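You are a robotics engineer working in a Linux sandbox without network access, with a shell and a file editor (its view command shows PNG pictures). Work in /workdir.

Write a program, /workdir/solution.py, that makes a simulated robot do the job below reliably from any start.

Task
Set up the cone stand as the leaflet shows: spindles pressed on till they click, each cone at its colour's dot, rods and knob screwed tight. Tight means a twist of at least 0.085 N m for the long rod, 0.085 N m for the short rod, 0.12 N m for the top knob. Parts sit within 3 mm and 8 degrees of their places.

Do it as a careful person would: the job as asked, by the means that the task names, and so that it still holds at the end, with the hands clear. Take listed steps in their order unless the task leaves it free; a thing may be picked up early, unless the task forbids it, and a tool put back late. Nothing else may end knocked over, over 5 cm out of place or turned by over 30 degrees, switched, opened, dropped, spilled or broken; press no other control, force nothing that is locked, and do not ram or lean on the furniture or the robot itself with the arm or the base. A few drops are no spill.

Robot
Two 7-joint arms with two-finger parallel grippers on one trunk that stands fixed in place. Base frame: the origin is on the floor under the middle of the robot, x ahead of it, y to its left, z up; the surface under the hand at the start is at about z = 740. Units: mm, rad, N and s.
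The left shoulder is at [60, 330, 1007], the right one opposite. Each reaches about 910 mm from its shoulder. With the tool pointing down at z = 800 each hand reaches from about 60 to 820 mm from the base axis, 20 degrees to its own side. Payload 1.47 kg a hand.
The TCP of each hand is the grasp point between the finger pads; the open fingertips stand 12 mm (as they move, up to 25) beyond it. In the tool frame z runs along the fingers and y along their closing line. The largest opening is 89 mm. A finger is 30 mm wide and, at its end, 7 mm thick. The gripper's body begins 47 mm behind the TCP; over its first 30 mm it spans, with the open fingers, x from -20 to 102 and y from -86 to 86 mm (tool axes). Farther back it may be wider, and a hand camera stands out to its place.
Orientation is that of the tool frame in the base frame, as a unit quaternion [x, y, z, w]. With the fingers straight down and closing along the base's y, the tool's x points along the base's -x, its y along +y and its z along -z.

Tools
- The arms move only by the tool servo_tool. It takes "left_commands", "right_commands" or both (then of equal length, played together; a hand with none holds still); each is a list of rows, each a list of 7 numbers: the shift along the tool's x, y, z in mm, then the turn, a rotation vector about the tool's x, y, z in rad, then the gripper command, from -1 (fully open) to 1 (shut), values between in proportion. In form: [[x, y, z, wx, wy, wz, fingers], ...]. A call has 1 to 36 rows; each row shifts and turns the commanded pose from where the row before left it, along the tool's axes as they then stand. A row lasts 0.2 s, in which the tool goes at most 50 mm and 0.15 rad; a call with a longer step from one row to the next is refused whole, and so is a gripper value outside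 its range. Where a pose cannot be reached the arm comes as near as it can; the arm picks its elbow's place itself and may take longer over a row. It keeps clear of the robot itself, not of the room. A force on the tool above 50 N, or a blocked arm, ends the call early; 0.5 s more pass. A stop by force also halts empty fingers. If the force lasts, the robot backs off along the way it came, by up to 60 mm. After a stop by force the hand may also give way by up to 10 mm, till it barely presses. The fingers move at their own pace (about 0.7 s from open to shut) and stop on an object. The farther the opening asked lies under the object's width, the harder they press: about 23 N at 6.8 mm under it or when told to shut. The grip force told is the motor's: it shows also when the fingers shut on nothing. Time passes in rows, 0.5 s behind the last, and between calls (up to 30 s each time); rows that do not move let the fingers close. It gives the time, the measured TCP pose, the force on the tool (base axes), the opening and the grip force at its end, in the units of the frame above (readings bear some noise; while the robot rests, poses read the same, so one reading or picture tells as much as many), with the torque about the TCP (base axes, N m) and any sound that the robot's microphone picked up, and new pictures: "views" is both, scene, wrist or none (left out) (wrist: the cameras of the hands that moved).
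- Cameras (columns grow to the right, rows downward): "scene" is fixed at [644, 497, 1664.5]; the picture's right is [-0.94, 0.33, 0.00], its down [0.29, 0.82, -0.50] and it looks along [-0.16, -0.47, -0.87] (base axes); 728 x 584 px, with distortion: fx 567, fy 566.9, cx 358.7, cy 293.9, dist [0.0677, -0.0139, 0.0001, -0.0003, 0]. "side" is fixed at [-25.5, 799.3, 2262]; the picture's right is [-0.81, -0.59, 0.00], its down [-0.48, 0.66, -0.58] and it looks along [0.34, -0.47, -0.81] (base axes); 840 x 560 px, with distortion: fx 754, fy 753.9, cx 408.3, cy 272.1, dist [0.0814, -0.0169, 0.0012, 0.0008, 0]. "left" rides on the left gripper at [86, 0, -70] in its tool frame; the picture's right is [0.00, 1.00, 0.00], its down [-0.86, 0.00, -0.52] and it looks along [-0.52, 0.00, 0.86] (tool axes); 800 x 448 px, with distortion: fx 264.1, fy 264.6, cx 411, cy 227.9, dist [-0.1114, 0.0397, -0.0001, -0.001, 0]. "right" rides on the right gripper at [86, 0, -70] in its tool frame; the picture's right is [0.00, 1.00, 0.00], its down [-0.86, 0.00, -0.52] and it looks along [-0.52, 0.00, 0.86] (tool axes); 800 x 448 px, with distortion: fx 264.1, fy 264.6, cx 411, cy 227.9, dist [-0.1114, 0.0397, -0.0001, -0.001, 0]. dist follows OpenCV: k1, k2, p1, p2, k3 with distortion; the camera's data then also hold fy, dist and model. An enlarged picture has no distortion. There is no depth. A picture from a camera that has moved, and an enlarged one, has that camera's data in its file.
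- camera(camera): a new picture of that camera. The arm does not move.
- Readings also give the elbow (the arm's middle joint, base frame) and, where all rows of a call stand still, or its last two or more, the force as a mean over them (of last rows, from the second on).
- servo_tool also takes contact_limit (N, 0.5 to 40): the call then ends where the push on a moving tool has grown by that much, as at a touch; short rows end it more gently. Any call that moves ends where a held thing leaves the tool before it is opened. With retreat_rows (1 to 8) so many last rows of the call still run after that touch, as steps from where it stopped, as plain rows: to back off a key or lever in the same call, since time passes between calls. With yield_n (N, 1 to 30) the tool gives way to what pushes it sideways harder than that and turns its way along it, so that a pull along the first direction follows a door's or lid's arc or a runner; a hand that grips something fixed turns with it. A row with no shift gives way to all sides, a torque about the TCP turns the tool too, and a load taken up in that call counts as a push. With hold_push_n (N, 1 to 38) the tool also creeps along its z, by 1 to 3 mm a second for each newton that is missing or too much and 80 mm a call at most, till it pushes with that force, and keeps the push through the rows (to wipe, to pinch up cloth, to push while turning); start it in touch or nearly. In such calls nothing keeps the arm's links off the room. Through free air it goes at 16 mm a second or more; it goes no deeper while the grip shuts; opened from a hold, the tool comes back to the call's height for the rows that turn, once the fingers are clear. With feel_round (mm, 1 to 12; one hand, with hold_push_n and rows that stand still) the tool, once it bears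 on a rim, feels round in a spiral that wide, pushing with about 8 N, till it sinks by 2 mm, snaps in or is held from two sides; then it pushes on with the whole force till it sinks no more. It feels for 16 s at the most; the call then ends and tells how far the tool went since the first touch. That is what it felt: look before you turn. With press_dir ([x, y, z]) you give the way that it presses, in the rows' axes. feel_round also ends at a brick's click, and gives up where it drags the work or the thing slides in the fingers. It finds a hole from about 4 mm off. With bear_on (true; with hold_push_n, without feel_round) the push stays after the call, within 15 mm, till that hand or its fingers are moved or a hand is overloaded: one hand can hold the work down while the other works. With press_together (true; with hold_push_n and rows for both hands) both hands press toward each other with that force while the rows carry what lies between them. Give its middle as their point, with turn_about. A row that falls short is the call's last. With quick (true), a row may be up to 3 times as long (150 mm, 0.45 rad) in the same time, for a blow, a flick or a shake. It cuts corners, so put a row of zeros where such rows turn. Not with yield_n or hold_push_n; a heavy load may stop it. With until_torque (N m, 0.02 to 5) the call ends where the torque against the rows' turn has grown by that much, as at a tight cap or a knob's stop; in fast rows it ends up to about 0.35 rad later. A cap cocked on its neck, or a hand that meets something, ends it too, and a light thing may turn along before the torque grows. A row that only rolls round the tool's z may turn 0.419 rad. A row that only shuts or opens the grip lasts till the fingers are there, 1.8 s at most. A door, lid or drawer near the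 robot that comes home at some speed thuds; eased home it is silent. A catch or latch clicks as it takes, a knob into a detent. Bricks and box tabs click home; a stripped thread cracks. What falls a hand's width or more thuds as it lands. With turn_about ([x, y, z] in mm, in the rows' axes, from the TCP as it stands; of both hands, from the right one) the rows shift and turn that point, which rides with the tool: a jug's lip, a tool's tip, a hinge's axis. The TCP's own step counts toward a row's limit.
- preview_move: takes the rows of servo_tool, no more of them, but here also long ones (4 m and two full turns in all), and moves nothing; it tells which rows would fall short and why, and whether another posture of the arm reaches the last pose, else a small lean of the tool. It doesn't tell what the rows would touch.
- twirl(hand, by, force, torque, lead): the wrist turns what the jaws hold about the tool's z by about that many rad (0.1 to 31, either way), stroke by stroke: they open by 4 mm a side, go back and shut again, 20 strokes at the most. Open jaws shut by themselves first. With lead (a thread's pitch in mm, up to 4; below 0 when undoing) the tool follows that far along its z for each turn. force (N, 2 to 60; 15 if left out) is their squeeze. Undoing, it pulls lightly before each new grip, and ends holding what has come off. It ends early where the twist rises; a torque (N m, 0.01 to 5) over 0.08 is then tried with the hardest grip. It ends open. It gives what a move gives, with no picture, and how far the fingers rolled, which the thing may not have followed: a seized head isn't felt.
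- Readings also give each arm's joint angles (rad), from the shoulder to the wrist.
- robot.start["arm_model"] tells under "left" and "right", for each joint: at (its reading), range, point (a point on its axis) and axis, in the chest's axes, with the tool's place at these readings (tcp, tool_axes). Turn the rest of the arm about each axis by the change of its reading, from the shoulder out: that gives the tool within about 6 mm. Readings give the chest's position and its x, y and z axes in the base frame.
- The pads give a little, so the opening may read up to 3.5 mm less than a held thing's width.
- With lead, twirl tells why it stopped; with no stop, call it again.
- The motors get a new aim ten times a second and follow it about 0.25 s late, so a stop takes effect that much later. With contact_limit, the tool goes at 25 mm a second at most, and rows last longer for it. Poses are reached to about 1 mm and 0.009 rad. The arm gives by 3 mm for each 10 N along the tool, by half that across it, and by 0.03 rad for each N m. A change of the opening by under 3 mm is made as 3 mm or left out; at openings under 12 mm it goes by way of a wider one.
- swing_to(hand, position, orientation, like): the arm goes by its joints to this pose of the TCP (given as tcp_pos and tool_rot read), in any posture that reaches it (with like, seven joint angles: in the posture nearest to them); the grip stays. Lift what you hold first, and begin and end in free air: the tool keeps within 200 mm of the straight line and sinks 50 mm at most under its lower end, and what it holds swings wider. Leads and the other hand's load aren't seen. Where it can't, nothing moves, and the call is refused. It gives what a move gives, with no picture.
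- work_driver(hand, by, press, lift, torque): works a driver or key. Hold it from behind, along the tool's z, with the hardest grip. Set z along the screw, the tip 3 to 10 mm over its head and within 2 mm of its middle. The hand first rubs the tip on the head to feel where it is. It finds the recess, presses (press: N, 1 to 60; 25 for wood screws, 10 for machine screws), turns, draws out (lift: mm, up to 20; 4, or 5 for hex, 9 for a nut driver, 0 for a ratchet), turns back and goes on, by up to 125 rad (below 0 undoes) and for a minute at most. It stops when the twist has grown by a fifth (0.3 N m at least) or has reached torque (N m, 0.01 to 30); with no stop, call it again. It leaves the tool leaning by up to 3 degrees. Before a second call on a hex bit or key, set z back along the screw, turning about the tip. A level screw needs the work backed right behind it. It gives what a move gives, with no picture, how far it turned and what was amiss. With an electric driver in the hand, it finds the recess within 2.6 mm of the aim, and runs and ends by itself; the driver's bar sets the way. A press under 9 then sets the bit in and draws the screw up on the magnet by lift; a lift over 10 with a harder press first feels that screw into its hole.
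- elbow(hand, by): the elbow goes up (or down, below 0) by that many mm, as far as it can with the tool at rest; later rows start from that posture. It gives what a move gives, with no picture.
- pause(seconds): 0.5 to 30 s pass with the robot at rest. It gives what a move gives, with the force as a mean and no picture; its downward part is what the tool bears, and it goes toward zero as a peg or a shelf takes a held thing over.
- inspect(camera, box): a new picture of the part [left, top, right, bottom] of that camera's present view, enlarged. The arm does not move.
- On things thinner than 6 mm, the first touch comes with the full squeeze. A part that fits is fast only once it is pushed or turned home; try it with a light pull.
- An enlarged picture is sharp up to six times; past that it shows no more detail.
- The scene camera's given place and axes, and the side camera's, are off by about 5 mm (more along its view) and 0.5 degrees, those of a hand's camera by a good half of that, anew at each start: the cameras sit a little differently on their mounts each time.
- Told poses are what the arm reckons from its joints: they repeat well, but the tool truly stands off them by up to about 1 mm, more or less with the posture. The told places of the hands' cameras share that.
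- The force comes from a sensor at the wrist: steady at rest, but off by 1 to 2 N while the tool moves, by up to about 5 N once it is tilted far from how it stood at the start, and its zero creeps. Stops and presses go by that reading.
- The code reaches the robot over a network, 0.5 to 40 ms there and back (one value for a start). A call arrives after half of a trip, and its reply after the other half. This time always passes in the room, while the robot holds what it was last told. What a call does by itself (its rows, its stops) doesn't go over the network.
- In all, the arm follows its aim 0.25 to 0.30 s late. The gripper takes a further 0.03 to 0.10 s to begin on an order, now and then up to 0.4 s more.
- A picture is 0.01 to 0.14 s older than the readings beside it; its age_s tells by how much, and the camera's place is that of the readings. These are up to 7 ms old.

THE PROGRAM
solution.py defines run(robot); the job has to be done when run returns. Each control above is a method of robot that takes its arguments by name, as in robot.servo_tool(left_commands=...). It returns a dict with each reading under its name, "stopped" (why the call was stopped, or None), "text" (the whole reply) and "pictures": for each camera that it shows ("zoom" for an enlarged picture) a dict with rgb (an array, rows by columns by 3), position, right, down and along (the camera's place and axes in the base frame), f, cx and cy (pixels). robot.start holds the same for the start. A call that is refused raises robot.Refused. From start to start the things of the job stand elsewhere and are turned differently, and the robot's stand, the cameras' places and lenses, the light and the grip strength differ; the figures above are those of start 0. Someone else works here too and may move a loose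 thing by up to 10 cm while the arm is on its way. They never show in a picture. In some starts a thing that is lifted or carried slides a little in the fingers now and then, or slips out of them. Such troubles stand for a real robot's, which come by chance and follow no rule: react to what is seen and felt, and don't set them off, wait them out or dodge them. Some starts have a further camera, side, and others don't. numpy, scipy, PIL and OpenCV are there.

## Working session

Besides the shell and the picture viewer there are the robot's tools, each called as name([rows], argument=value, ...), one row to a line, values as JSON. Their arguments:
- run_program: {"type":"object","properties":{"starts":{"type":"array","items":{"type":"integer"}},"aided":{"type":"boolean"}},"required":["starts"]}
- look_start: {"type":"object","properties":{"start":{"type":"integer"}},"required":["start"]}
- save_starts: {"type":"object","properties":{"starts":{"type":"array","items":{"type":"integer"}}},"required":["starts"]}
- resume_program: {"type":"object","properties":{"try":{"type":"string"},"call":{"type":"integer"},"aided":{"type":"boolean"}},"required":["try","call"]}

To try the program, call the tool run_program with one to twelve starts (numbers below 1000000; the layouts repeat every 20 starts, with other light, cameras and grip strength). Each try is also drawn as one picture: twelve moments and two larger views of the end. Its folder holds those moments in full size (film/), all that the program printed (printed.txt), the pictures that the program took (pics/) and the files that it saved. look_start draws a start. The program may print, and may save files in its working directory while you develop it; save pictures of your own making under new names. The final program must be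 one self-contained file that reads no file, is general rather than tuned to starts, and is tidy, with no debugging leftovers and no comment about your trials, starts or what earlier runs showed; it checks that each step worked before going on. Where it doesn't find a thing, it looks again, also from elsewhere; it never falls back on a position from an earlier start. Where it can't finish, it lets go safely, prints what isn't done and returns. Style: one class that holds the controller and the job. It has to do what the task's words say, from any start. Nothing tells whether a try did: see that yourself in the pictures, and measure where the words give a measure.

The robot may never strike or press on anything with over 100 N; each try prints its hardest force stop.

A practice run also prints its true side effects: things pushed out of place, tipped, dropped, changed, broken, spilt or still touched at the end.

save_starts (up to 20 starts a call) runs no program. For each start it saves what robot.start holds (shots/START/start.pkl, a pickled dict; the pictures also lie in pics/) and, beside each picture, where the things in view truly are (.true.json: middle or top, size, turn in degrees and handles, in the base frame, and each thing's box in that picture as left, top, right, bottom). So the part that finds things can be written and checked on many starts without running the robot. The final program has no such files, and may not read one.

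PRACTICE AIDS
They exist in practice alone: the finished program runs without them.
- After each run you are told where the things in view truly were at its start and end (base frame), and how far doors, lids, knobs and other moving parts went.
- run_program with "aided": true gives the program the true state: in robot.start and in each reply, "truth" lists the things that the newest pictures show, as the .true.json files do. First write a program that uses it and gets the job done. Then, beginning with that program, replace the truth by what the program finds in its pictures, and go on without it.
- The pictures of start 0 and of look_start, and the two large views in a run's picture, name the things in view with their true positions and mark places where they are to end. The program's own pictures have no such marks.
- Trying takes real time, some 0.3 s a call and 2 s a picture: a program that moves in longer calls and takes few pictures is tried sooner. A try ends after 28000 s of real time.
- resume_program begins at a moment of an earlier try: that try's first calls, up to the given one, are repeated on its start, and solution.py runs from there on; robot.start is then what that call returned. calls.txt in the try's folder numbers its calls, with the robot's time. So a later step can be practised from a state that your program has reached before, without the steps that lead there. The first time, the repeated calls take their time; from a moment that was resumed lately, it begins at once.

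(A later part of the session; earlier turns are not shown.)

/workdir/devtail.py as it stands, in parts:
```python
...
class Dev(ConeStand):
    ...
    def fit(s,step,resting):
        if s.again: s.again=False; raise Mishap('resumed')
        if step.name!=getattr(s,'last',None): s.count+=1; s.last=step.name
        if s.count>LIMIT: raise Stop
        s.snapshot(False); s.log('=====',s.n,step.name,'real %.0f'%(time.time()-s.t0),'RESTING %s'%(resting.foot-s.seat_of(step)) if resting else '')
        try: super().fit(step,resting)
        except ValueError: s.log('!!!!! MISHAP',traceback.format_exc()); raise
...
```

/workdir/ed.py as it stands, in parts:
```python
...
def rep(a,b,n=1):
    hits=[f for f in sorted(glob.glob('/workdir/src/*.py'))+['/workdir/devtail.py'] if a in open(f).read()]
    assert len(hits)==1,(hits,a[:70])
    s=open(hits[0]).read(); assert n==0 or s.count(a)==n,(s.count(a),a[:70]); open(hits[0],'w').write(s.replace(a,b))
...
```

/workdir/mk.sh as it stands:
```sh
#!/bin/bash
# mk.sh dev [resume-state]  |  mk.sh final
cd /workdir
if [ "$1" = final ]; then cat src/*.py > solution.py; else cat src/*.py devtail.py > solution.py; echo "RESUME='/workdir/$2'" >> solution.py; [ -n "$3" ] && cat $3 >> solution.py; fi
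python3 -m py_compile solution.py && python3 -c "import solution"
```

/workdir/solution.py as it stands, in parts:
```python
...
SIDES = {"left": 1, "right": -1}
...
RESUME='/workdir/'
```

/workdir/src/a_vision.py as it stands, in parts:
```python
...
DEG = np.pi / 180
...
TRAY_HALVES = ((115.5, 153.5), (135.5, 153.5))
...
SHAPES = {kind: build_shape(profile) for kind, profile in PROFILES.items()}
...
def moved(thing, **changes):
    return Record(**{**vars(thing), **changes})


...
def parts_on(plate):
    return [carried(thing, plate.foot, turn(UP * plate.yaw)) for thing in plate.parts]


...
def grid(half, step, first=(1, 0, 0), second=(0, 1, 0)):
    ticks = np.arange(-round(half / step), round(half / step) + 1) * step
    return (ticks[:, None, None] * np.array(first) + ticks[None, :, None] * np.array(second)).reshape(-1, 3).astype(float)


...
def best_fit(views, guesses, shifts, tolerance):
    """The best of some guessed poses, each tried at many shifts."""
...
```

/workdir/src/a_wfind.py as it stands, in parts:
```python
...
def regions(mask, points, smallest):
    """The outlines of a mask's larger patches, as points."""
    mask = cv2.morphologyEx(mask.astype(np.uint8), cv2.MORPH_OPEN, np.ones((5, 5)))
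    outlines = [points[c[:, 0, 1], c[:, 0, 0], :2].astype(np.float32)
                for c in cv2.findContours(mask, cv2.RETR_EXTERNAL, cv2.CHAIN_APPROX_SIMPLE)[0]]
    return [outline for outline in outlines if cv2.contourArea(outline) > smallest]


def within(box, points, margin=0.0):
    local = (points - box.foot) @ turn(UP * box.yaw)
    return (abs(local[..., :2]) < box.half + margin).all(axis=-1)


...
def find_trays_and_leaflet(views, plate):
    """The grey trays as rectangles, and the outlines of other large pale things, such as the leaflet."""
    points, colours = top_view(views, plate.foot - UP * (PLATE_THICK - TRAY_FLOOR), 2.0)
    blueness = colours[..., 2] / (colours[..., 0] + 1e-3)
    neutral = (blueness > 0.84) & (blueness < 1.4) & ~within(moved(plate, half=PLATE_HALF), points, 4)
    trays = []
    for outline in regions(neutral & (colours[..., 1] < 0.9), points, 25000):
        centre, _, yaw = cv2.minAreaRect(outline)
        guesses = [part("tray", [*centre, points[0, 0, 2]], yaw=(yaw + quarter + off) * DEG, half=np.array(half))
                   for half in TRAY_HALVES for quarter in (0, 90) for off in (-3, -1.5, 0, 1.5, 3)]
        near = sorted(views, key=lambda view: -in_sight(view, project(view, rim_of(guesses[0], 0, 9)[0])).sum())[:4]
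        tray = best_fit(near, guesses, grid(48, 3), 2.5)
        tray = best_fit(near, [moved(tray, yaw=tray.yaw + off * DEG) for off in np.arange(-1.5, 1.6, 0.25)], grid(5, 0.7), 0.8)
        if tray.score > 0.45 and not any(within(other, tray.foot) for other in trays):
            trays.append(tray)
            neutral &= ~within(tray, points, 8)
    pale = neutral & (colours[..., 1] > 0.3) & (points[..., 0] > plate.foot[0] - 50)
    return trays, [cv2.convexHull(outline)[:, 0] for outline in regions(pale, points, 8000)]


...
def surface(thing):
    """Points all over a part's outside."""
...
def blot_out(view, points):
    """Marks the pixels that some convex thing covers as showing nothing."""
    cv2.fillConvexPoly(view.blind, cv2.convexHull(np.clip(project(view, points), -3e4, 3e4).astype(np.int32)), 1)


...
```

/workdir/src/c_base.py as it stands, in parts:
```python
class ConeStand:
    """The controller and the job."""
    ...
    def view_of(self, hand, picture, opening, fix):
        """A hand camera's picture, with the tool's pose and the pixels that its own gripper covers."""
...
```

```bash
cd /workdir && sed -n 311,620p src/d_job.py; cat devtail.py; cat x.py
```

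```text
            raise Mishap(f"there's no room to put the {hold.kind} down")
        _, position, axes = min(options, key=lambda o: o[0] + squeeze(clearance(o[1], o[2], hold.width + 16, None, cloud)))
        self.park(OTHER[hand])
        self.travel(hand, position + 30 * UP, axes)
        self.feel_along(hand, position - 22 * UP, 25)
        thing = self.in_hand(hand)
        world.loose.append(moved(thing, foot=thing.foot + UP * (position[2] - self.pose(hand)[0][2]), score=1.0, play=0.0))
        self.let_go(hand, hold.width + 16)
        self.shift(hand, UP * 60, step=15)

    def take(self, hand, thing, style):
        """Picks a part up and lifts it off whatever it stands on."""
        self.pick(hand, thing, style)
        on_a_seat = within(moved(self.world.plate, half=PLATE_HALF), thing.foot)
        if not self.lift(hand, max(30, (entry_of(thing.kind) + 12) * on_a_seat)):
            self.withdraw(hand, thing.kind, thing.foot)
            raise Mishap(f"the {thing.kind} is caught on something")

    def set_aside(self, thing):
        """Moves a part to a free spot. If it was fitted, that is to be done again."""
        world = self.world
        if not any(thing is other for other in world.loose):
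            world.plate.parts = tuple(step for step in world.plate.parts if step.name != thing.name)
            world.loose.append(thing)
        _, style, hand = min(((*self.plan_pick(hand, thing, 0), hand) for hand in SIDES), key=lambda option: option[0])
        self.take(hand, thing, style)
        self.put_down(hand)

    def fetch(self, step):
        """Gets a part into a hand that can fit it, by way of the table if need be.

        Gives that hand, or None if earlier steps had to be undone to get at the part.
        """
        cleared = 0
        for _ in range(7):
            plan = self.plan_fetch(step)
            blocker = self.blocker_of(plan.thing) if plan.cramped and cleared < 3 else None
            if blocker:
                self.set_aside(blocker)
                cleared += 1
                continue
            hand = plan.picker
            self.take(hand, plan.thing, plan.style)
            if self.to_do()[0] is not step:
                self.put_down(hand)
                return None
            if hand != plan.hand and can_pass(step.kind, self.holds[hand].covered):
                self.hand_over(hand, plan.lean)
                hand = plan.hand
            if self.can_seat(hand, step):
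                return hand
            self.put_down(hand)
        raise Mishap(f"no hand can bring the {step.name} to its place")

    # ------------------------------------------------------------ fitting

    def sight_seat(self, hand, step):
        """Brings the held part near its seat. Gives the seat as this hand sees it, and the tool's spin."""
        fit = FITS[step.kind]
        for _ in range(3):
            self.park(OTHER[hand])
            cost, spin = self.plan_seating(hand, self.holds[hand], step)
            if cost == np.inf:
                break
            seat = self.seat_of(step)
            self.travel(hand, *sighting_pose(*upright_pose(self.holds[hand], seat, spin), entry_of(step.kind)))
            if has_slid(self.look_at(hand, self.in_hand(hand)), self.holds[hand]):
                raise Mishap(f"the {step.kind} slid in the fingers")
            mate = part(fit.mate, seat + UP * (fit.mate_seat - fit.seat))
            mate.cover = [self.in_hand(hand)] + [thing for thing in parts_on(self.world.plate) if thing.kind != mate.kind
                                                 and np.linalg.norm((thing.foot - seat)[:2]) < 80]
            view = self.look_at(hand, mate, 12)
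            seen = settle([view], best_fit([view], [mate], grid(6, 0.8), 0.8), 0)
            if seen.score > (0.35 if np.linalg.norm(seen.foot - mate.foot) < 2 else 0.45):
                error = (seen.foot - mate.foot) * [1, 1, 0]
                self.world.plate = moved(self.world.plate, foot=self.world.plate.foot + error / 2)
                return seat + error, spin
            self.find_plate(OTHER[hand])
        raise Mishap(f"the place for the {step.name} isn't found")

    def rise_over(self, hand, seat):
        return self.in_hand(hand).foot[2] - seat[2]

    def push(self, hand, force):
        """Pushes straight down in small steps, against the arm's sideways give, till a click or some force; then eases off."""
        start, rest = self.pose(hand)[0], np.array(self.now[hand + "_ft_force"])
        sent = start
        for _ in range(36):
            load = self.now[hand + "_ft_force"] - rest
            if self.clicked or load[2] > force:
                break
            step = (start + 0.25 * load - self.pose(hand)[0]) * [0.8, 0.8, 0] - 1.5 * UP
            sent = sent + step
            self.shift(hand, step)
        self.shift(hand, self.pose(hand)[0] - sent)
        self.aim[hand] = self.pose(hand)

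    def press_home(self, hand):
        """Presses a spindle on till it clicks; feels round for the stud if it doesn't."""
        self.push(hand, 24)
        if not self.clicked:
            self.servo(hand, self.still(hand, 6), hold_push_n=20, feel_round=4, press_dir=(-self.pose(hand)[1][2]).tolist())
        if not self.clicked:
            self.push(hand, 36)

    def twist(self, hand):
        return -float(self.pose(hand)[1][:, 2] @ self.now[hand + "_ft_torque"])

    def tighten(self, hand, twist, zero):
        """Turns on in small steps till the held part takes a twist, slips or turns freely again. Gives the greatest twist."""
        twists = [0.0]
        while self.roll(hand) < 2.95 and max(twists) < twist and len(twists) < (25 if max(twists[-2:]) > 0.035 else 5):
            self.servo(hand, [[0, 0, 0, 0, 0, 0.05, 1.0]] + self.still(hand, 1))
            twists.append(self.twist(hand) - zero)
        return max(twists)

    def roll_to(self, hand, roll, step, **options):
        """Rolls the wrist to about some angle. Gives whether it was stopped on the way."""
        count = int(np.clip(abs(roll - self.roll(hand)) / step, 1, 36))
        row = [0, 0, 0, 0, 0, float(np.copysign(step, roll - self.roll(hand))), self.jaws[hand]]
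        return bool(self.servo(hand, [row] * count, **options)["stopped"])

    def screw_tight(self, hand, seat, least, aim):
        """Turns the held part stroke by stroke till it takes a twist; leaves the fingers open."""
        width, zero, stalls = self.holds[hand].width, self.twist(hand), 0
        self.holds[hand] = None
        for _ in range(18):
            stopped = self.roll_to(hand, 2.5, 0.15, hold_push_n=3, until_torque=0.06)
            reached = self.tighten(hand, aim, zero) if stopped else 0.0
            height, cut_short = self.pose(hand)[0][2] + 0.3, reached < aim and self.roll(hand) > 2.9
            self.set_jaws(hand, width + 10)
            reached, zero = reached + zero - self.twist(hand), self.twist(hand)
            if reached >= least and not cut_short:
                return True
            stalls += reached > 0.06
            self.roll_to(hand, -2.9 if stalls < 3 else -1.0, 0.4)
            axes = self.pose(hand)[1]
            self.move_exactly(hand, np.r_[seat[:2], height], swing(axes[:, 2], -UP) @ axes)
            if stalls == 3:
                return self.twirl_tight(hand, least)
            self.set_jaws(hand, 0)
            if abs(self.opening(hand) - width) > 3:
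                break
        return False

    def twirl_tight(self, hand, twist):
        """Finishes with the hardest grip where the fingers' usual one slips."""
        reply = self.call("twirl", hand=hand, by=3.0, force=40, torque=twist + 0.01, lead=1.0)
        self.aim[hand] = self.pose(hand)
        self.jaws[hand] = 1 - 2 * self.opening(hand) / FULL_OPENING
        return "torque asked" in (reply["stopped"] or "")

    def lower(self, hand, seat, enough):
        """Lowers the held part till it bears on something. Gives whether it got within some height of its seat."""
        return self.feel_along(hand, self.pose(hand)[0] - UP * (self.rise_over(hand, seat) + 3), enough + 3)

    def slip_on(self, hand, step):
        """Gets the held part onto what it goes on, feeling round where it meets a rim. Gives the seat.

        A part that stays too high is lifted off for another try; if it won't come off, it has caught on its thread or stud.
        """
        entry = entry_of(step.kind)
        enough = entry + 2 if step.kind == "spindle" else entry - 2 if FITS[step.kind].twist else 3.0
        for _ in range(3):
            seat, spin = self.sight_seat(hand, step)
            position, axes = upright_pose(self.holds[hand], seat, spin)
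            self.move_exactly(hand, position + UP * (entry + 14), axes)
            if self.lower(hand, seat, enough):
                return seat
            self.servo(hand, self.still(hand, 3), hold_push_n=8, feel_round=4, press_dir=(-axes[2]).tolist())
            if self.rise_over(hand, seat) <= enough or self.lower(hand, seat, enough):
                return seat
            if not self.lift(hand, entry + 20 - self.rise_over(hand, seat)):
                return seat
        raise Mishap(f"the {step.name} won't go on")

    def withdraw(self, hand, kind, seat):
        self.let_go(hand, GRIPS[kind].room)
        height = seat[2] + SHAPES[kind].length + 30 + tip_length(GRIPS[kind].width)
        for _ in range(2):
            if self.pose(hand)[0][2] < height - 3:
                self.shift(hand, UP * (height - self.pose(hand)[0][2]), step=12)

    def fasten(self, hand, step, seat):
        """Screws or presses the held part home and lets go. A spindle may click only as the fingers free it."""
        twist, tight = FITS[step.kind].twist, False
        if twist:
            tight = self.screw_tight(hand, seat, *twist)
        else:
            self.press_home(hand)
        self.withdraw(hand, step.kind, seat)
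        if not (tight if twist else self.clicked):
            raise Mishap(f"the {step.name} isn't fast")

    def leave_seated(self, hand, step, seat):
        """Lets go of a part that only rests on its seat and looks at it. A cone has play, so it is set again if off centre."""
        hold, axes = self.holds[hand], self.aim[hand][1]
        for tries_left in (2, 1, 0):
            if step.kind == "cone":
                self.shift(hand, UP * 3)
                self.move_exactly(hand, seat + UP * 3 - axes @ hold.foot, axes)
                self.lower(hand, seat, 3.0)
            self.withdraw(hand, step.kind, seat)
            thing = self.seated(step, seat)
            seen = settle([self.look_at(hand, thing)], thing, 0)
            off = np.linalg.norm((seen.foot - seat)[:2])
            if seen.score < SURE[step.kind] - 0.25 or off > 6:
                break
            if step.kind != "cone" or off < (1.1 if tries_left else 2.4):
                return
            if tries_left:
                self.close_on(hand, seen, Record(**{**vars(top_grasp(seen, 0, 0)), "position": seen.foot - axes @ hold.foot, "axes": axes}), UP)
                hold = self.holds[hand]
        raise Mishap(f"the {step.name} doesn't sit right")

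    def fit(self, step, resting):
        """Fits one part. `resting` is that part if it already rests on or over its seat."""
        seat, fastened = self.seat_of(step), step.kind == "spindle" or FITS[step.kind].twist
        straight = resting is not None and angle(resting.axis, UP) < 6 * DEG
        home = straight and np.linalg.norm(resting.foot - seat) < 2.8 and (self.clicked or not fastened)
        if straight and fastened and not home:
            plan = self.plan_fetch(step)
            self.pick(plan.hand, plan.thing, plan.style)
            self.fasten(plan.hand, step, self.in_hand(plan.hand).foot)
        elif not home:
            hand = self.fetch(step)
            if hand is None:
                return
            (self.fasten if fastened else self.leave_seated)(hand, step, self.slip_on(hand, step))
        self.world.loose = [thing for thing in self.world.loose if thing is not resting]
        self.world.plate.parts += (step,)
        self.clicked = False

    def empty_hands(self):
        for hand in SIDES:
            if self.holds[hand]:
                self.put_down(hand)

    def recover(self, step):
        """Empties the hands and takes a fresh look at everything. Gives the step's part if it is on its seat."""
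        self.empty_hands()
        self.world.loose.append(self.seated(step, self.seat_of(step)))
        self.find_plate("right")
        resting = self.find_on_seat(step)
        self.survey(step.kind, resting)
        return resting

    # ------------------------------------------------------------ the job

    def list_steps(self, colours):
        """The parts in the leaflet's order, each at its place on the plate; the farthest corners come first."""
        corners = sorted(zip(CORNERS, colours), key=lambda corner: -on_plate(self.world.plate, corner[0]) @ [1, -0.3, 0])
        front = unit(sum(corner for corner, colour in corners if colour in ("yellow", "red")))
        return [part(kind, corner * STUD_OFFSET + UP * fit.seat, name=f"{kind} for the {colour} corner" if colour else kind,
                     colour=colour if kind == "cone" else None, spoke=front * (kind == "ring"))
                for kind, fit in FITS.items() for corner, colour in (corners if kind in AT_CORNERS else [(np.zeros(3), None)])]

    def get_ready(self):
        self.find_plate("left")
        self.steps = self.list_steps(self.dot_colours(self.calibrate("left") + self.calibrate("right")))
        self.survey()

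    def work(self):
        """Goes through the steps; after a mishap it looks afresh and tries the step again."""
        mishaps = 0
        for _ in range(70):
            try:
                if not self.steps:
                    self.get_ready()
                else:
                    step = self.to_do()[0]
                    self.fit(step, self.recover(step) if mishaps else None)
                mishaps = 0
            except (Mishap, self.robot.Refused, ValueError) as mishap:
                print(f"Trouble: {mishap}.")
                mishaps += 1
            if mishaps == 7 or (self.steps and not self.to_do()):
                break

    def check_stand(self):
        """Looks once more at a finished stand; outer parts that don't show at their places count as not done."""
        if not self.steps or self.to_do():
            return
        self.find_plate("right")
        plate, views = self.world.plate, []
        centre = plate.foot + 90 * UP
        for hand, side in SIDES.items():
            self.go_to_see(hand, centre, centre + [-70, 70 * side, 270])
            views.append(self.look(hand, stacked(centre + 100 * CORNERS, (-90, 90)), 0))
        outer = [(thing, settle(views, thing, 0)) for thing in parts_on(plate) if thing.kind in ("cone", "ring", "knob")]
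        wrong = [thing.name for thing, seen in outer if seen.score < 0.45 or np.linalg.norm(seen.foot - thing.foot) > 4]
        plate.parts = tuple(step for step in plate.parts if step.name not in wrong)

    def run(self):
        self.work()
        for action in (self.empty_hands, self.check_stand, partial(self.park, "left"), partial(self.park, "right")):
            try:
                action()
            except (Mishap, self.robot.Refused) as mishap:
                print(f"Trouble: {mishap}.")
        undone = [step.name for step in self.to_do()] if self.steps else ["the whole job"]
        print(f"Not done: {', '.join(undone)}." if undone else "The cone stand is set up.")


def run(robot):
    ConeStand(robot).run()


import pickle,time,zlib,traceback,sys,os
np.set_printoptions(precision=1,suppress=True,linewidth=200)
_settle=settle; _slid=has_slid; LIMIT=999; DROP=None; AGAIN=False
class Stop(Exception): pass
class Dev(ConeStand):
    def __init__(s,robot):
        s.n=0; s.f=open('log.txt','w'); s.views=0; os.makedirs('v',exist_ok=True); os.makedirs('st',exist_ok=True); s.truth=None; s.t0=time.time(); s.count=0; s.again=False
        s.rng=np.random.default_rng(zlib.crc32(str(robot.start['left_joint angles']).encode())); s.dropped=set(); s.drop_in=None
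        if robot.start['clock']>0:
            s.robot=robot; s.__dict__.update(pickle.load(open(RESUME,'rb'))); s.now=dict(robot.start); s.clicked=False; s.again=s.again or AGAIN
            if not hasattr(s.world,'easel'): s.world.easel=np.vstack([easel_points(w,740) for w in s.world.walls])
            s.steps=[p for p in s.world.plate.parts if p.name not in [t.name for t in s.steps]]+s.steps
            for k in ('pegs','blocked'): vars(s.world).setdefault(k,[])
            for t in s.world.loose+list(s.world.plate.parts)+s.steps+[s.world.plate]+s.world.mistaken: vars(t).setdefault('shown',WHOLE); vars(t).setdefault('play',0.)
        else: super().__init__(robot)
        global settle,has_slid
        def logged(views,thing,play,hinge=None):
            r=_settle(views,thing,play,hinge)
            if len(views)<3 and hasattr(views[0],'id'):
                s.log('  settle',thing.kind,[v.id for v in views],'play',play,'d',r.foot-thing.foot,'axis',np.round(r.axis,2).tolist(),'score %.2f'%r.score,r.colour or '')
                pickle.dump(([v.id for v in views],thing,r,play),open(f'v/fit{views[-1].id:03d}.pkl','wb'))
            return r
        settle=logged
    def log(s,*a): print(*a,file=s.f,flush=True)
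    def call(s,tool,**k):
        try: r=super().call(tool,**k)
        except s.robot.Refused as e: s.log('REFUSED',tool,str(e)[:200]); raise
        s.n+=1
        if 'truth' in r and tool in('inspect','camera'): s.truth=r['truth']
        for h in [h for h in SIDES if h+'_commands' in k or k.get('hand')==h]:
            ex=[l[:200 if tool=='twirl' else 48] for l in r['text'].split('\n') if l and not l.startswith(('left_','right_','clock','chest')) and 'joints allow' not in l]
            opt=[f'{a[:4]}={b}' for a,b in k.items() if a in('contact_limit','hold_push_n','feel_round','until_torque')]
            s.log(s.n,tool[:5],h[0],r[h+'_tcp_pos'],'F',r[h+'_ft_force'],'Tz',r[h+'_ft_torque'][2],'o',r[h+'_opening'],'j',np.round(r[h+'_joint angles'],1).tolist() if tool=='swing_to' else r[h+'_joint angles'][6],'t',round(r['clock']),*opt,*ex)
        return r
    def view_of(s,hand,picture,opening,fix):
        v=super().view_of(hand,picture,opening,fix); s.views+=1; v.id=s.views
        pic=dict(picture); pic['rgb']=cv2.imencode('.png',picture['rgb'])[1]
        pickle.dump((hand,pic,opening,fix,s.white[hand],s.holds[hand],s.truth,s.n),open(f'v/{v.id:03d}.pkl','wb'))
        hold=s.holds[hand]
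        if hold and s.truth:
            th=carried(hold,v.position,v.axes); T=[e for e in s.truth if hold.kind in e['name'].split()[-1] and np.linalg.norm(middle(th)-e['centre'])<40]
            for e in T: s.log('  HOLD',v.id,hold.kind,'true-believed (tool)',v.axes.T@(e['centre']-middle(th)),'tilt',e['tilt'],round(angle(th.axis,UP)/DEG))
        return v
    def snapshot(s,again):
        pickle.dump({**{k:getattr(s,k) for k in 'lens fix white jaws aim holds world steps n views'.split()},'again':again},open(f'st/{s.n}.pkl','wb'))
    def fit(s,step,resting):
        if s.again: s.again=False; raise Mishap('resumed')
        if step.name!=getattr(s,'last',None): s.count+=1; s.last=step.name
        if s.count>LIMIT: raise Stop
        s.snapshot(False); s.log('=====',s.n,step.name,'real %.0f'%(time.time()-s.t0),'RESTING %s'%(resting.foot-s.seat_of(step)) if resting else '')
        try: super().fit(step,resting)
        except ValueError: s.log('!!!!! MISHAP',traceback.format_exc()); raise
    def sight_seat(s,hand,step):
        if DROP and DROP(s,step) and step.name not in s.dropped: s.dropped.add(step.name); s.drop_in=int(s.rng.integers(0,3))
        try: return super().sight_seat(hand,step)
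        finally: s.drop_in=None
    def swing_arm(s,hand,stop):
        if s.drop_in is not None and s.holds[hand]:
            s.drop_in-=1
            if s.drop_in<0:
                s.drop_in=None; p,A=s.pose(hand); d=A.T@(stop[0]-p); n=int(np.linalg.norm(d)/25)+1; k=int(s.rng.integers(0,n)); j=s.jaws[hand]; o=1-2*(s.opening(hand)+7)/FULL_OPENING
                s.log('  FORCED DROP',s.holds[hand].kind); s.call('servo_tool',views='none',**{hand+'_commands':[[*map(float,d/n),0,0,0,j if i<k else o] for i in range(n)]}); s.aim[hand]=s.pose(hand)
                s.servo(hand,s.still(hand,1))
        super().swing_arm(hand,stop)
    def plan_fetch(s,step):
        p=super().plan_fetch(step); s.log('  plan',p.picker,p.hand,p.thing.foot,np.round(p.thing.axis,2).tolist(),'cost %.1f'%p.cost,{k:round(float(v),2) for k,v in (p.style.keywords.items() if p.style else ())},'lean',round(p.lean/DEG),'CRAMPED'*bool(p.cramped)); return p
    def survey(s,*a):
        s.log('===== survey',s.n); super().survey(*a); s.log('  plate',s.world.plate.foot,'%.3f'%s.world.plate.yaw,'trays',len(s.world.trays),'walls',len(s.world.walls))
        for t in s.world.loose: s.log('   ',t.kind,t.colour or '',t.foot,np.round(t.axis,2).tolist(),'%.2f'%t.score,t.play or '')
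    def recover(s,step):
        s.snapshot(True); s.log('===== recover',s.n)
        try: return super().recover(step)
        except ValueError: s.log('!!!!! MISHAP',traceback.format_exc()); raise
    def plan_route(s,h,p,A):
        r=super().plan_route(h,p,A)
        if r[1]>2: s.log('  SHORTFALL %.1f'%r[1],h,s.pose(h)[0],p)
        return r
    def set_aside(s,t): s.log('  set_aside',t.kind,t.colour or '',t.foot); super().set_aside(t)
    def put_down(s,h): s.log('  put_down'); super().put_down(h)
    def lower(s,h,seat,e): r=super().lower(h,seat,e); s.log('  rise %.1f'%s.rise_over(h,seat), 'xy',(s.in_hand(h).foot-seat)[:2]); return r
_init=Mishap.__init__
def run(robot):
    d=Dev(robot)
    Mishap.__init__=lambda e,*a:(d.log('!!!!! MISHAP',d.n,*a),_init(e,*a))[1]
    try: d.run()
    except Stop: pass
    except Exception: print(traceback.format_exc()[-700:])
    print('calls',d.n,'views',d.views,'real %.0f'%(time.time()-d.t0))
def DROP(s,step): return s.rng.random()<0.3
```

```bash
cd /workdir && cat t23.py && cat lg && cat end.py && cat vw.py | head -40
```

```text
"""offline survey: t23.py module run snapshot-after lost"""
import sys,pickle,time,glob,re,importlib,numpy as np
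S=importlib.import_module(sys.argv[1])
for arg in sys.argv[2:]:
    run,start,lost=arg.split(':'); start=int(start); lost=lost or None
    st=min(n for n in [int(f.split('/')[-1][:-4]) for f in glob.glob(f'runs/{run}/st/*.pkl')] if n>start)
    d=pickle.load(open(f'runs/{run}/st/{st}.pkl','rb')); c=S.ConeStand.__new__(S.ConeStand); c.__dict__.update(d); views=[]
    for f in sorted(glob.glob(f'runs/{run}/v/[0-9]*.pkl')):
        hand,pic,op,fix,white,hold,truth,n=pickle.load(open(f,'rb'))
        if start<n<=st: pic['rgb']=S.cv2.imdecode(pic['rgb'],1); views.append(c.view_of(hand,pic,op,fix))
    if hasattr(S,'blot_out'):
        for v in views:
            for t in S.parts_on(c.world.plate):
                if S.SHAPES[t.kind].length>60: S.blot_out(v,S.surface(t))
    t=time.time(); old=c.world.loose
    c.world.trays,c.world.walls=S.find_trays_and_leaflet(views,c.world.plate)
    done=[p.name for p in c.world.plate.parts]
    L=S.find_parts(views,c.world,[],{k:sum(s.kind==k and s.name not in done for s in c.steps) for k in S.SURE},lost)
    new=[x for x in L if not any(o.kind==x.kind and np.linalg.norm(o.foot-x.foot)<2.5 for o in old)]; gone=[x for x in old if not any(o.kind==x.kind and np.linalg.norm(o.foot-x.foot)<2.5 for o in L)]
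    fmt=lambda T:[(x.kind,x.foot.round().tolist(),x.axis.round(2).tolist(),round(x.score,2)) for x in T]
    print(arg,len(views),'trays',len(c.world.trays),'%.0fs'%(time.time()-t),len(L),'new',fmt(new),'gone',fmt(gone),flush=True)
#!/bin/bash
# lg run [from] [to] : log lines between call numbers, compact
awk -v a=${2:-0} -v b=${3:-99999} '$1~/^[0-9]+$/{n=$1} n>=a&&n<=b' /workdir/runs/$1/log.txt | sed -E 's/stopped in row/STOP/; s/, /,/g' | cut -c1-${W:-170}
"""end.py runs... : true end state from the logged views (aided runs)"""
import sys,glob,pickle,numpy as np
for run in sys.argv[1:]:
    T={}
    for f in sorted(glob.glob(f'/workdir/runs/{run}/v/[0-9]*.pkl'))[-9:]:
        for e in pickle.load(open(f,'rb'))[6] or []: T[e['name'] if 'thread' in e['name'] or 'base' in e['name'] else None]=e
    b=T.get('cone stand base')
    if not b: continue
    yaw=np.radians((b['yaw']+45)%90-45) if 'yaw' in b else print(b); c,s=np.cos(yaw),np.sin(yaw); out=[]
    for n,e in T.items():
        if n and 'thread' in n:
            d=np.array(e['centre'])-b['centre']; l=np.array([c*d[0]+s*d[1],-s*d[0]+c*d[1]])
            out.append(f"{n.split()[0] if 'ring' not in n else 'ring'} {np.linalg.norm(abs(l)-(0 if 'ring' in n else 49.2)):.1f}/{d[2]:.0f}/{e['tilt']}"+(f" yaw {(e['yaw']-b['yaw']+60)%120-60:.0f}" if 'ring' in n else ''))
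    print(run,*out,sep='  ')
"""vw.py run id... : logged views with their fits"""
import lib,viz,sys,pickle,os,cv2,numpy as np
S=lib.load()
def view(run,i):
    hand,pic,opening,fix,white,hold,truth,n=pickle.load(open(f'/workdir/runs/{run}/v/{i:03d}.pkl','rb')); pic['rgb']=cv2.imdecode(pic['rgb'],1)
    c=S.ConeStand.__new__(S.ConeStand); c.white={hand:white}; v=c.view_of(hand,pic,opening,fix); v.hold,v.truth,v.hand,v.opening,v.n=hold,truth,hand,opening,n; return v
def fit(run,i):
    for j in (i,i+1):
        f=f'/workdir/runs/{run}/v/fit{j:03d}.pkl'
        if os.path.exists(f):
            r=pickle.load(open(f,'rb'))
            if i in r[0]: return r
if __name__=='__main__':
    ims=[]
    for a in sys.argv[1:]:
        if not a.isdigit(): run=a; continue
        v=view(run,int(a)); r=fit(run,int(a)); T=([r[2]] if r else [])+([S.carried(v.hold,v.position,v.axes)] if v.hold else [])
        ims.append(viz.draw(S,v,T,label=a))
    viz.sheet(ims,2 if len(ims)<5 else 3,'pics/a.png',1 if len(ims)<3 else .8 if len(ims)<5 else .62)
```

```bash
cd /workdir && cat > t24.py <<'EOF'
import sys,pickle,time,glob,re,importlib,numpy as np
S=importlib.import_module('solution')
def load(arg):
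    run,start,lost=arg.split(':'); start=int(start); lost=lost or None
    st=min(n for n in [int(f.split('/')[-1][:-4]) for f in glob.glob(f'runs/{run}/st/*.pkl')] if n>start)
    d=pickle.load(open(f'runs/{run}/st/{st}.pkl','rb')); c=S.ConeStand.__new__(S.ConeStand); c.__dict__.update(d); views=[]
    for f in sorted(glob.glob(f'runs/{run}/v/[0-9]*.pkl')):
        hand,pic,op,fix,white,hold,truth,n=pickle.load(open(f,'rb'))
        if start<n<=st: pic['rgb']=S.cv2.imdecode(pic['rgb'],1); views.append(c.view_of(hand,pic,op,fix)); views[-1].id=int(f[-7:-4])
    for v in views:
        for t in S.parts_on(c.world.plate):
            if S.SHAPES[t.kind].length>60: S.blot_out(v,S.surface(t))
    return c,views,lost
if __name__=='__main__':
  for arg in sys.argv[1:]:
    c,views,lost=load(arg)
    T,W=S.find_trays_and_leaflet(views,c.world.plate)
    print(arg,c.world.plate.foot,[(t.foot.round().tolist(),t.half.tolist(),round(t.score,2)) for t in T],[w.mean(axis=0).round().tolist() for w in W])
EOF
./mk.sh dev "" && OMP_NUM_THREADS=1 python3 t24.py 028_start13:1101: 028_start7:1353: 028_start1:0: 028_start3:0:
```

```text
028_start13:1101: [498.6  16.4 754. ] [([782.0, -24.0, 746.0], [115.5, 153.5], np.float64(0.46)), ([417.0, -265.0, 746.0], [135.5, 153.5], np.float64(0.72)), ([396.0, 299.0, 746.0], [115.5, 153.5], np.float64(0.8))] [[794.0, 115.0], [653.0, -678.0]]
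028_start7:1353: [ 605.2 -135.6  753.4] [([519.0, 151.0, 745.0], [115.5, 153.5], np.float64(0.78)), ([512.0, -413.0, 745.0], [135.5, 153.5], np.float64(0.76))] [[874.0, -43.0], [818.0, -818.0]]
028_start1:0: [503.7 -31.7 754.5] [([427.0, 252.0, 746.0], [115.5, 153.5], np.float64(0.72)), ([429.0, -338.0, 746.0], [135.5, 153.5], np.float64(0.69))] [[777.0, -22.0], [634.0, -706.0]]
028_start3:0: [603.3  76.3 753.3] [([516.0, 354.0, 745.0], [115.5, 153.5], np.float64(0.76)), ([484.0, -206.0, 745.0], [135.5, 153.5], np.float64(0.69))] [[861.0, 106.0]]
```

```bash
cd /workdir && cat ed.py && python3 - <<'EOF'
from ed import *
rep('src/a_wfind.py','''        tray = best_fit(near, [moved(tray, yaw=tray.yaw + off * DEG) for off in np.arange(-1.5, 1.6, 0.25)], grid(5, 0.7), 0.8)
        if tray.score > 0.45 and not any(within(other, tray.foot) for other in trays):
            trays.append(tray)
            neutral &= ~within(tray, points, 8)
''','''        guesses = [moved(tray, yaw=tray.yaw + off * DEG) for off in np.arange(-1.5, 1.6, 0.25)]
        fits.append(best_fit(near, guesses, grid(5, 0.7), 0.8))
    for tray in sorted(fits, key=lambda fit: -fit.score):
        if tray.score > 0.48 and len(trays) < len(TRAY_HALVES) and not any(within(other, tray.foot) for other in trays):
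            trays.append(tray)
            neutral &= ~within(tray, points, 8)
''')
rep('src/a_wfind.py','''    trays = []
    for outline in regions(neutral & (colours''','''    fits, trays = [], []
    for outline in regions(neutral & (colours''')
EOF
./mk.sh dev "" && OMP_NUM_THREADS=1 python3 t24.py 028_start13:1101: 028_start13:0: 028_start17:0: 028_start11:0: 026_start19:0: 026_start14:0: 026_start12:0:
```

```text
import glob
def rep(a,b,n=1):
    hits=[f for f in sorted(glob.glob('/workdir/src/*.py'))+['/workdir/devtail.py'] if a in open(f).read()]
    assert len(hits)==1,(hits,a[:70])
    s=open(hits[0]).read(); assert n==0 or s.count(a)==n,(s.count(a),a[:70]); open(hits[0],'w').write(s.replace(a,b))
def func(name,new):
    """replace a whole def (top level or method)"""
    import re
    for f in sorted(glob.glob('/workdir/src/*.py')):
        s=open(f).read(); m=re.search(r'^( *)def '+name+r'\(',s,re.M)
        if m:
            ind=len(m.group(1)); rest=s[m.end():]; e=re.search(r'\n+(?= {0,%d}[^ \n])'%ind,rest)
            end=m.end()+(e.start() if e else len(rest.rstrip('\n')))
            open(f,'w').write(s[:m.start()]+new.strip('\n')+s[end:]); return
    raise KeyError(name)
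028_start13:1101: [498.6  16.4 754. ] [([782.0, -24.0, 746.0], [115.5, 153.5], np.float64(0.46)), ([417.0, -265.0, 746.0], [135.5, 153.5], np.float64(0.72)), ([396.0, 299.0, 746.0], [115.5, 153.5], np.float64(0.8))] [[794.0, 115.0], [653.0, -678.0]]
028_start13:0: [498.4  16.2 754. ] [([416.0, -264.0, 746.0], [135.5, 153.5], np.float64(0.7)), ([396.0, 300.0, 746.0], [115.5, 153.5], np.float64(0.8))] [[756.0, 36.0], [617.0, -654.0]]
028_start17:0: [605.5  15.5 753.1] [([525.0, 294.0, 745.0], [115.5, 153.5], np.float64(0.79)), ([498.0, -305.0, 745.0], [135.5, 153.5], np.float64(0.71))] [[870.0, 59.0], [707.0, -657.0]]
028_start11:0: [506.8 -35.3 753.5] [([427.0, 244.0, 745.0], [115.5, 153.5], np.float64(0.8)), ([380.0, -314.0, 745.0], [135.5, 153.5], np.float64(0.7))] [[749.0, -4.0], [615.0, -708.0]]
026_start19:0: [555.9 -76.5 754. ] [([509.0, -353.0, 746.0], [135.5, 153.5], np.float64(0.63)), ([467.0, 196.0, 746.0], [115.5, 153.5], np.float64(0.73))] [[787.0, -150.0]]
026_start14:0: [ 498.  -125.4  754. ] [([418.0, 148.0, 746.0], [115.5, 153.5], np.float64(0.77)), ([362.0, -434.0, 746.0], [135.5, 153.5], np.float64(0.67))] [[756.0, -52.0]]
026_start12:0: [658.2 -85.8 754.3] [([570.0, 195.0, 746.0], [115.5, 153.5], np.float64(0.8)), ([561.0, -376.0, 746.0], [135.5, 153.5], np.float64(0.71))] [[903.0, -137.0]]Traceback (most recent call last):
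  File "<stdin>", line 2, in <module>
  File "/workdir/ed.py", line 4, in rep
    assert len(hits)==1,(hits,a[:70])
           ^^^^^^^^^^^^
AssertionError: ([], 'src/a_wfind.py')
```

```bash
cd /workdir && python3 - <<'EOF'
from ed import *
rep('''        tray = best_fit(near, [moved(tray, yaw=tray.yaw + off * DEG) for off in np.arange(-1.5, 1.6, 0.25)], grid(5, 0.7), 0.8)
        if tray.score > 0.45 and not any(within(other, tray.foot) for other in trays):
            trays.append(tray)
            neutral &= ~within(tray, points, 8)
''','''        guesses = [moved(tray, yaw=tray.yaw + off * DEG) for off in np.arange(-1.5, 1.6, 0.25)]
        fits.append(best_fit(near, guesses, grid(5, 0.7), 0.8))
    for tray in sorted(fits, key=lambda fit: -fit.score):
        if tray.score > 0.48 and len(trays) < len(TRAY_HALVES) and not any(within(other, tray.foot) for other in trays):
            trays.append(tray)
            neutral &= ~within(tray, points, 8)
''')
rep('''    trays = []
    for outline in regions(neutral & (colours''','''    fits, trays = [], []
    for outline in regions(neutral & (colours''')
EOF
./mk.sh dev "" && OMP_NUM_THREADS=1 python3 t24.py 028_start13:1101: && for r in 028_start1 028_start3 028_start7 028_start13 028_start17; do echo $r $(ls runs/$r/st | sed 's/.pkl//' | sort -n | tr '\n' ' '); done
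```

```text
028_start13:1101: [498.6  16.4 754. ] [([396.0, 299.0, 746.0], [115.5, 153.5], np.float64(0.8)), ([417.0, -265.0, 746.0], [135.5, 153.5], np.float64(0.72))] [[783.0, 43.0], [653.0, -678.0]]
028_start1 125 183 206 325 386 446 510 539 573 599 627 659 680 799 834 852 973 1004 1020 1141 1169 1263 1356 1369 1483 1513 1596 1612 1726 1779 1902 1934 1948 2064 2092 2120 2137 2274 2296 2446 2465 2616 2635 2781 2921 2934 3074
028_start3 125 193 269 317 435 502 589 605 730 757 775 897 927 963 1011 1135 1167 1184 1309 1339 1364 1390 1415 1511 1609 1657 1673 1790 1827 1859 1889 1917 1939 2088 2095 2240 2388 2539 2545 2693 2700 2850
028_start7 125 159 229 268 328 354 381 411 428 553 587 602 722 747 781 806 833 928 1015 1043 1059 1175 1233 1268 1301 1328 1344 1483 1627 1770 1912 2054 2197
028_start13 124 157 196 256 321 356 374 494 523 550 580 605 635 665 693 785 872 888 1011 1042 1076 1092 1205 1320 1435 1550 1665 1780
028_start17 124 192 263 312 429 490 510 633 655 777 798 920 942 1064 1086 1208 1275 1309 1327 1450 1481 1513 1549 1673 1792 1821 1853 1874 1996 2023 2037 2162 2192 2209 2332 2412 2501 2518 2654 2781 2793 2911 2939 2954 3071 3122 3156 3189 3217
```

```bash
cd /workdir && python3 - <<'EOF'
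from ed import *
rep('''s.__dict__.update(pickle.load(open(RESUME,'rb')));''','''s.__dict__.update(min((pickle.load(open('/workdir/runs/'+f.replace('/workdir/','').replace('runs/','').replace(':','/st/')+('' if f.endswith('pkl') else '.pkl'),'rb')) for f in RESUME.split(',')),key=lambda d:sum(np.linalg.norm(d['aim'][h][0]-robot.start[h+'_tcp_pos']) for h in SIDES)));''')
EOF
echo "" > x0.py
./mk.sh dev 028_start1:2137,028_start3:1939,028_start7:1344,028_start13:1092,028_start17:510 x0.py; tail -3 solution.py; head -3 runs/028_start1/calls.txt; W=150 ./lg 028_start1 2090 2140 | tail -22
```

```text
    print('calls',d.n,'views',d.views,'real %.0f'%(time.time()-d.t0))
RESUME='/workdir/028_start1:2137,028_start3:1939,028_start7:1344,028_start13:1092,028_start17:510'

1 2.5 s swing_to
2 4.8 s swing_to
3 5.8 s pause
===== 2120 knob real 1751 
  plan right right [ 321.3 -275.2  746.7] [-0.0,0.0,1.0] cost 2.2 {'spin': 3.67,'lean': 0.0} lean 0 True
2121 servo r [502.6,-30.8,985.0] F [-0.6,0.8,-0.4] Tz 0.04 o 46.0 j 0.96 t 2771
2122 swing r [442.4,-111.4,946.9] F [-0.6,0.6,0.0] Tz 0.04 o 46.0 j [0.5,-0.1,-0.0,2.2,-0.0,1.0,0.5] t 2773
2123 swing r [381.9,-193.2,908.8] F [-0.7,0.4,-0.1] Tz 0.04 o 46.0 j [0.4,-0.3,0.0,2.6,0.0,0.9,0.1] t 2775
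2124 swing r [321.2,-275.0,871.7] F [-0.5,0.7,-0.1] Tz 0.04 o 46.0 j [0.2,-0.6,-0.0,2.9,0.0,0.9,-0.3] t 2776
2125 swing r [321.6,-275.0,826.8] F [-0.7,0.7,-0.1] Tz 0.05 o 46.0 j [0.2,-0.5,-0.0,2.9,0.0,0.7,-0.3] t 2777
  settle knob [376] play 0.0 d [ 0.6  0.3 -0. ] axis [-0.0,0.0,1.0] score 0.78 
2128 servo r [321.7,-274.8,827.1] F [-0.8,0.5,-0.3] Tz 0.05 o 46.0 j -0.314 t 2779
2129 servo r [321.8,-274.9,827.2] F [-0.5,0.3,-0.2] Tz 0.04 o 46.0 j -0.318 t 2780
2130 servo r [321.7,-274.8,827.1] F [-0.6,0.6,-0.1] Tz 0.04 o 46.0 j -0.314 t 2780
2131 servo r [321.8,-275.1,773.0] F [-0.9,0.4,-0.1] Tz 0.05 o 46.0 j -0.311 t 2784 cont=5
2132 servo r [321.9,-275.1,773.2] F [-0.8,0.3,0.0] Tz 0.05 o 27.6 j -0.311 t 2785
2133 servo r [321.7,-275.0,803.0] F [-0.5,0.3,-0.3] Tz 0.04 o 27.6 j -0.312 t 2787 cont=6
2134 swing r [322.2,-274.3,873.4] F [-0.4,0.6,-0.2] Tz 0.04 o 27.6 j [0.2,-0.6,0.0,2.9,-0.0,0.9,-0.3] t 2789
2135 swing r [399.9,-161.0,930.3] F [-0.7,0.4,-0.1] Tz 0.05 o 27.6 j [0.5,-0.3,0.0,2.4,-0.0,1.0,-0.1] t 2791
  FORCED DROP knob
2136 servo r [477.3,-45.4,987.5] F [-0.8,1.0,0.1] Tz 0.04 o 34.5 j 0.019 t 2793 heard: thud
2137 servo r [478.6,-45.6,986.6] F [-0.9,1.0,-0.3] Tz 0.04 o 0.0 j 0.017 t 2794
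!!!!! MISHAP 2137 the knob slipped out of the fingers
===== recover 2137
2138 swing r [424.0,-61.3,1036.1] F [-0.7,0.6,0.2] Tz 0.01 o 0.0 j [0.7,-0.3,0.0,2.3,-0.2,0.9,0.8] t 2796
```

resume_program(try="028_start1", call=2137, aided=true)

```text
start 1: the program ran to its end; ended at 3188 s after 281 calls; force stops 0; side effects: none; picture: runs/029_start1/film.png
truly, at the start (base frame, mm): cone stand base middle [504.0, -31.0, 752.0], turned -93.0 degrees; cone pad middle [354.0, 370.0, 750.0], turned -90.0 degrees; cone holder middle [446.0, 389.0, 763.0], turned -126.0 degrees; yellow thread cone middle [534.0, -363.0, 793.0], turned -82.0 degrees; cone pad middle [354.0, 292.0, 750.0], turned -90.0 degrees; cone holder middle [598.0, 275.0, 757.0], turned -140.0 degrees; red thread cone middle [514.0, -209.0, 793.0], turned -82.0 degrees; cone pad middle [336.0, 207.0, 750.0], turned 85.0 degrees; cone holder middle [611.0, 187.0, 757.0], turned 45.0 degrees; green thread cone middle [545.0, -441.0, 793.0], turned -82.0 degrees; cone pad middle [354.0, 136.0, 750.0], turned -90.0 degrees; cone holder middle [445.0, 153.0, 763.0], turned 100.0 degrees; blue thread cone middle [524.0, -286.0, 793.0], turned -82.0 degrees; thread guide ring middle [395.0, -413.0, 755.0], turned -82.0 degrees; cone spindle middle [521.0, 375.0, 752.0], turned 1.0 degrees; cone spindle middle [492.0, 322.0, 752.0], turned 109.0 degrees
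truly, at the end (base frame, mm): cone stand base middle [503.0, -31.0, 752.0], turned -93.0 degrees; cone pad middle [456.0, 21.0, 758.0], turned 134.0 degrees; cone holder middle [451.0, -76.0, 783.0], turned -179.0 degrees; yellow thread cone middle [455.0, 21.0, 810.0], turned -78.0 degrees; cone pad middle [548.0, -83.0, 758.0], turned -130.0 degrees; cone holder middle [554.0, 15.0, 783.0], turned -125.0 degrees; red thread cone middle [451.0, -77.0, 810.0], turned -145.0 degrees; cone pad middle [554.0, 15.0, 758.0], turned 112.0 degrees; cone holder middle [456.0, 21.0, 783.0], turned 55.0 degrees; green thread cone middle [556.0, 14.0, 810.0], turned -155.0 degrees; cone pad middle [451.0, -77.0, 758.0], turned -151.0 degrees; cone holder middle [549.0, -82.0, 783.0], turned 74.0 degrees; blue thread cone middle [549.0, -81.0, 810.0], turned 6.0 degrees; thread guide ring middle [502.0, -31.0, 920.0], turned -94.0 degrees; cone spindle middle [451.0, -77.0, 783.0], turned 122.0 degrees; cone spindle middle [554.0, 15.0, 783.0], turned 17.0 degrees
Trouble: resumed.
The cone stand is set up.
calls 2418 views 413 real 290
```

resume_program(try="028_start3", call=1939, aided=true)

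```text
start 3: the program ran to its end; ended at 3954 s after 1288 calls; force stops 0; side effects: none; picture: runs/030_start3/film.png
truly, at the start (base frame, mm): cone stand base middle [603.0, 76.0, 752.0], turned -89.0 degrees; cone pad middle [445.0, 471.0, 750.0], turned -90.0 degrees; cone holder middle [508.0, 456.0, 763.0], turned 23.0 degrees; yellow thread cone middle [576.0, -260.0, 793.0], turned -98.0 degrees; cone pad middle [445.0, 393.0, 750.0], turned -90.0 degrees; cone holder middle [519.0, 290.0, 763.0], turned 165.0 degrees; red thread cone middle [694.0, -83.0, 787.0], turned 32.0 degrees; cone pad middle [445.0, 315.0, 750.0], turned -90.0 degrees; cone holder middle [608.0, 356.0, 763.0], turned -17.0 degrees; green thread cone middle [566.0, -338.0, 793.0], turned -98.0 degrees; cone pad middle [444.0, 237.0, 750.0], turned -90.0 degrees; cone holder middle [509.0, 216.0, 763.0], turned 157.0 degrees; blue thread cone middle [758.0, -251.0, 787.0], turned -78.0 degrees; thread guide ring middle [428.0, -272.0, 755.0], turned -98.0 degrees; cone spindle middle [555.0, 477.0, 752.0], turned -49.0 degrees; cone spindle middle [614.0, 427.0, 752.0], turned -40.0 degrees
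truly, at the end (base frame, mm): cone stand base middle [602.0, 75.0, 752.0], turned -88.0 degrees; cone pad middle [650.0, 126.0, 758.0], turned 161.0 degrees; cone holder middle [555.0, 25.0, 783.0], turned -31.0 degrees; yellow thread cone middle [552.0, 124.0, 810.0], turned -117.0 degrees; cone pad middle [551.0, 122.0, 758.0], turned -11.0 degrees; cone holder middle [552.0, 123.0, 783.0], turned 145.0 degrees; red thread cone middle [556.0, 26.0, 810.0], turned 113.0 degrees; cone pad middle [653.0, 29.0, 758.0], turned -119.0 degrees; cone holder middle [653.0, 28.0, 783.0], turned -17.0 degrees; green thread cone middle [650.0, 127.0, 810.0], turned -178.0 degrees; cone pad middle [556.0, 25.0, 758.0], turned -140.0 degrees; cone holder middle [649.0, 127.0, 783.0], turned 146.0 degrees; blue thread cone middle [653.0, 28.0, 810.0], turned -9.0 degrees; thread guide ring middle [603.0, 75.0, 920.0], turned -88.0 degrees; cone spindle middle [649.0, 126.0, 783.0], turned 118.0 degrees; cone spindle middle [555.0, 25.0, 783.0], turned 119.0 degrees
Trouble: resumed.
Trouble: the fingers met something beside the knob.
Trouble: the knob isn't where it was.
Trouble: no knob is in sight.
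Trouble: the knob isn't where it was.
Trouble: no knob is in sight.
Trouble: the knob isn't where it was.
Trouble: no knob is in sight.
Not done: knob.
calls 3226 views 547 real 841
```

resume_program(try="028_start13", call=1092, aided=true)

```text
start 13: the program ran to its end; ended at 1931 s after 347 calls; force stops 0; side effects: none; picture: runs/031_start13/film.png
truly, at the start (base frame, mm): cone stand base middle [499.0, 16.0, 752.0], turned -89.0 degrees; cone pad middle [320.0, 414.0, 750.0], turned -88.0 degrees; cone holder middle [400.0, 417.0, 763.0], turned -88.0 degrees; yellow thread cone middle [611.0, -294.0, 787.0], turned 118.0 degrees; cone pad middle [322.0, 336.0, 750.0], turned -88.0 degrees; cone holder middle [477.0, 242.0, 763.0], turned 27.0 degrees; red thread cone middle [517.0, -148.0, 793.0], turned -90.0 degrees; cone pad middle [325.0, 258.0, 750.0], turned -88.0 degrees; cone holder middle [405.0, 261.0, 763.0], turned -88.0 degrees; green thread cone middle [517.0, -382.0, 793.0], turned -90.0 degrees; cone pad middle [327.0, 180.0, 750.0], turned -88.0 degrees; cone holder middle [407.0, 183.0, 763.0], turned -88.0 degrees; blue thread cone middle [611.0, -202.0, 787.0], turned -96.0 degrees; thread guide ring middle [392.0, -349.0, 755.0], turned 165.0 degrees; cone spindle middle [470.0, 419.0, 775.0], turned -88.0 degrees; cone spindle middle [561.0, 361.0, 746.0], turned 120.0 degrees
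truly, at the end (base frame, mm): cone stand base middle [499.0, 16.0, 752.0], turned -89.0 degrees; cone pad middle [449.0, 65.0, 758.0], turned 152.0 degrees; cone holder middle [449.0, 64.0, 783.0], turned -129.0 degrees; yellow thread cone middle [450.0, 64.0, 810.0], turned 109.0 degrees; cone pad middle [547.0, 66.0, 758.0], turned -64.0 degrees; cone holder middle [548.0, -32.0, 783.0], turned 5.0 degrees; red thread cone middle [452.0, -34.0, 810.0], turned -106.0 degrees; cone pad middle [548.0, -32.0, 758.0], turned -128.0 degrees; cone holder middle [451.0, -34.0, 783.0], turned -114.0 degrees; green thread cone middle [547.0, 66.0, 810.0], turned -180.0 degrees; cone pad middle [450.0, -34.0, 758.0], turned 107.0 degrees; cone holder middle [548.0, 66.0, 783.0], turned -109.0 degrees; blue thread cone middle [548.0, -32.0, 810.0], turned -14.0 degrees; thread guide ring middle [499.0, 16.0, 920.0], turned 150.0 degrees; cone spindle middle [547.0, 66.0, 783.0], turned -133.0 degrees; cone spindle middle [451.0, -34.0, 783.0], turned 142.0 degrees
Trouble: resumed.
The cone stand is set up.
calls 1439 views 218 real 508
```

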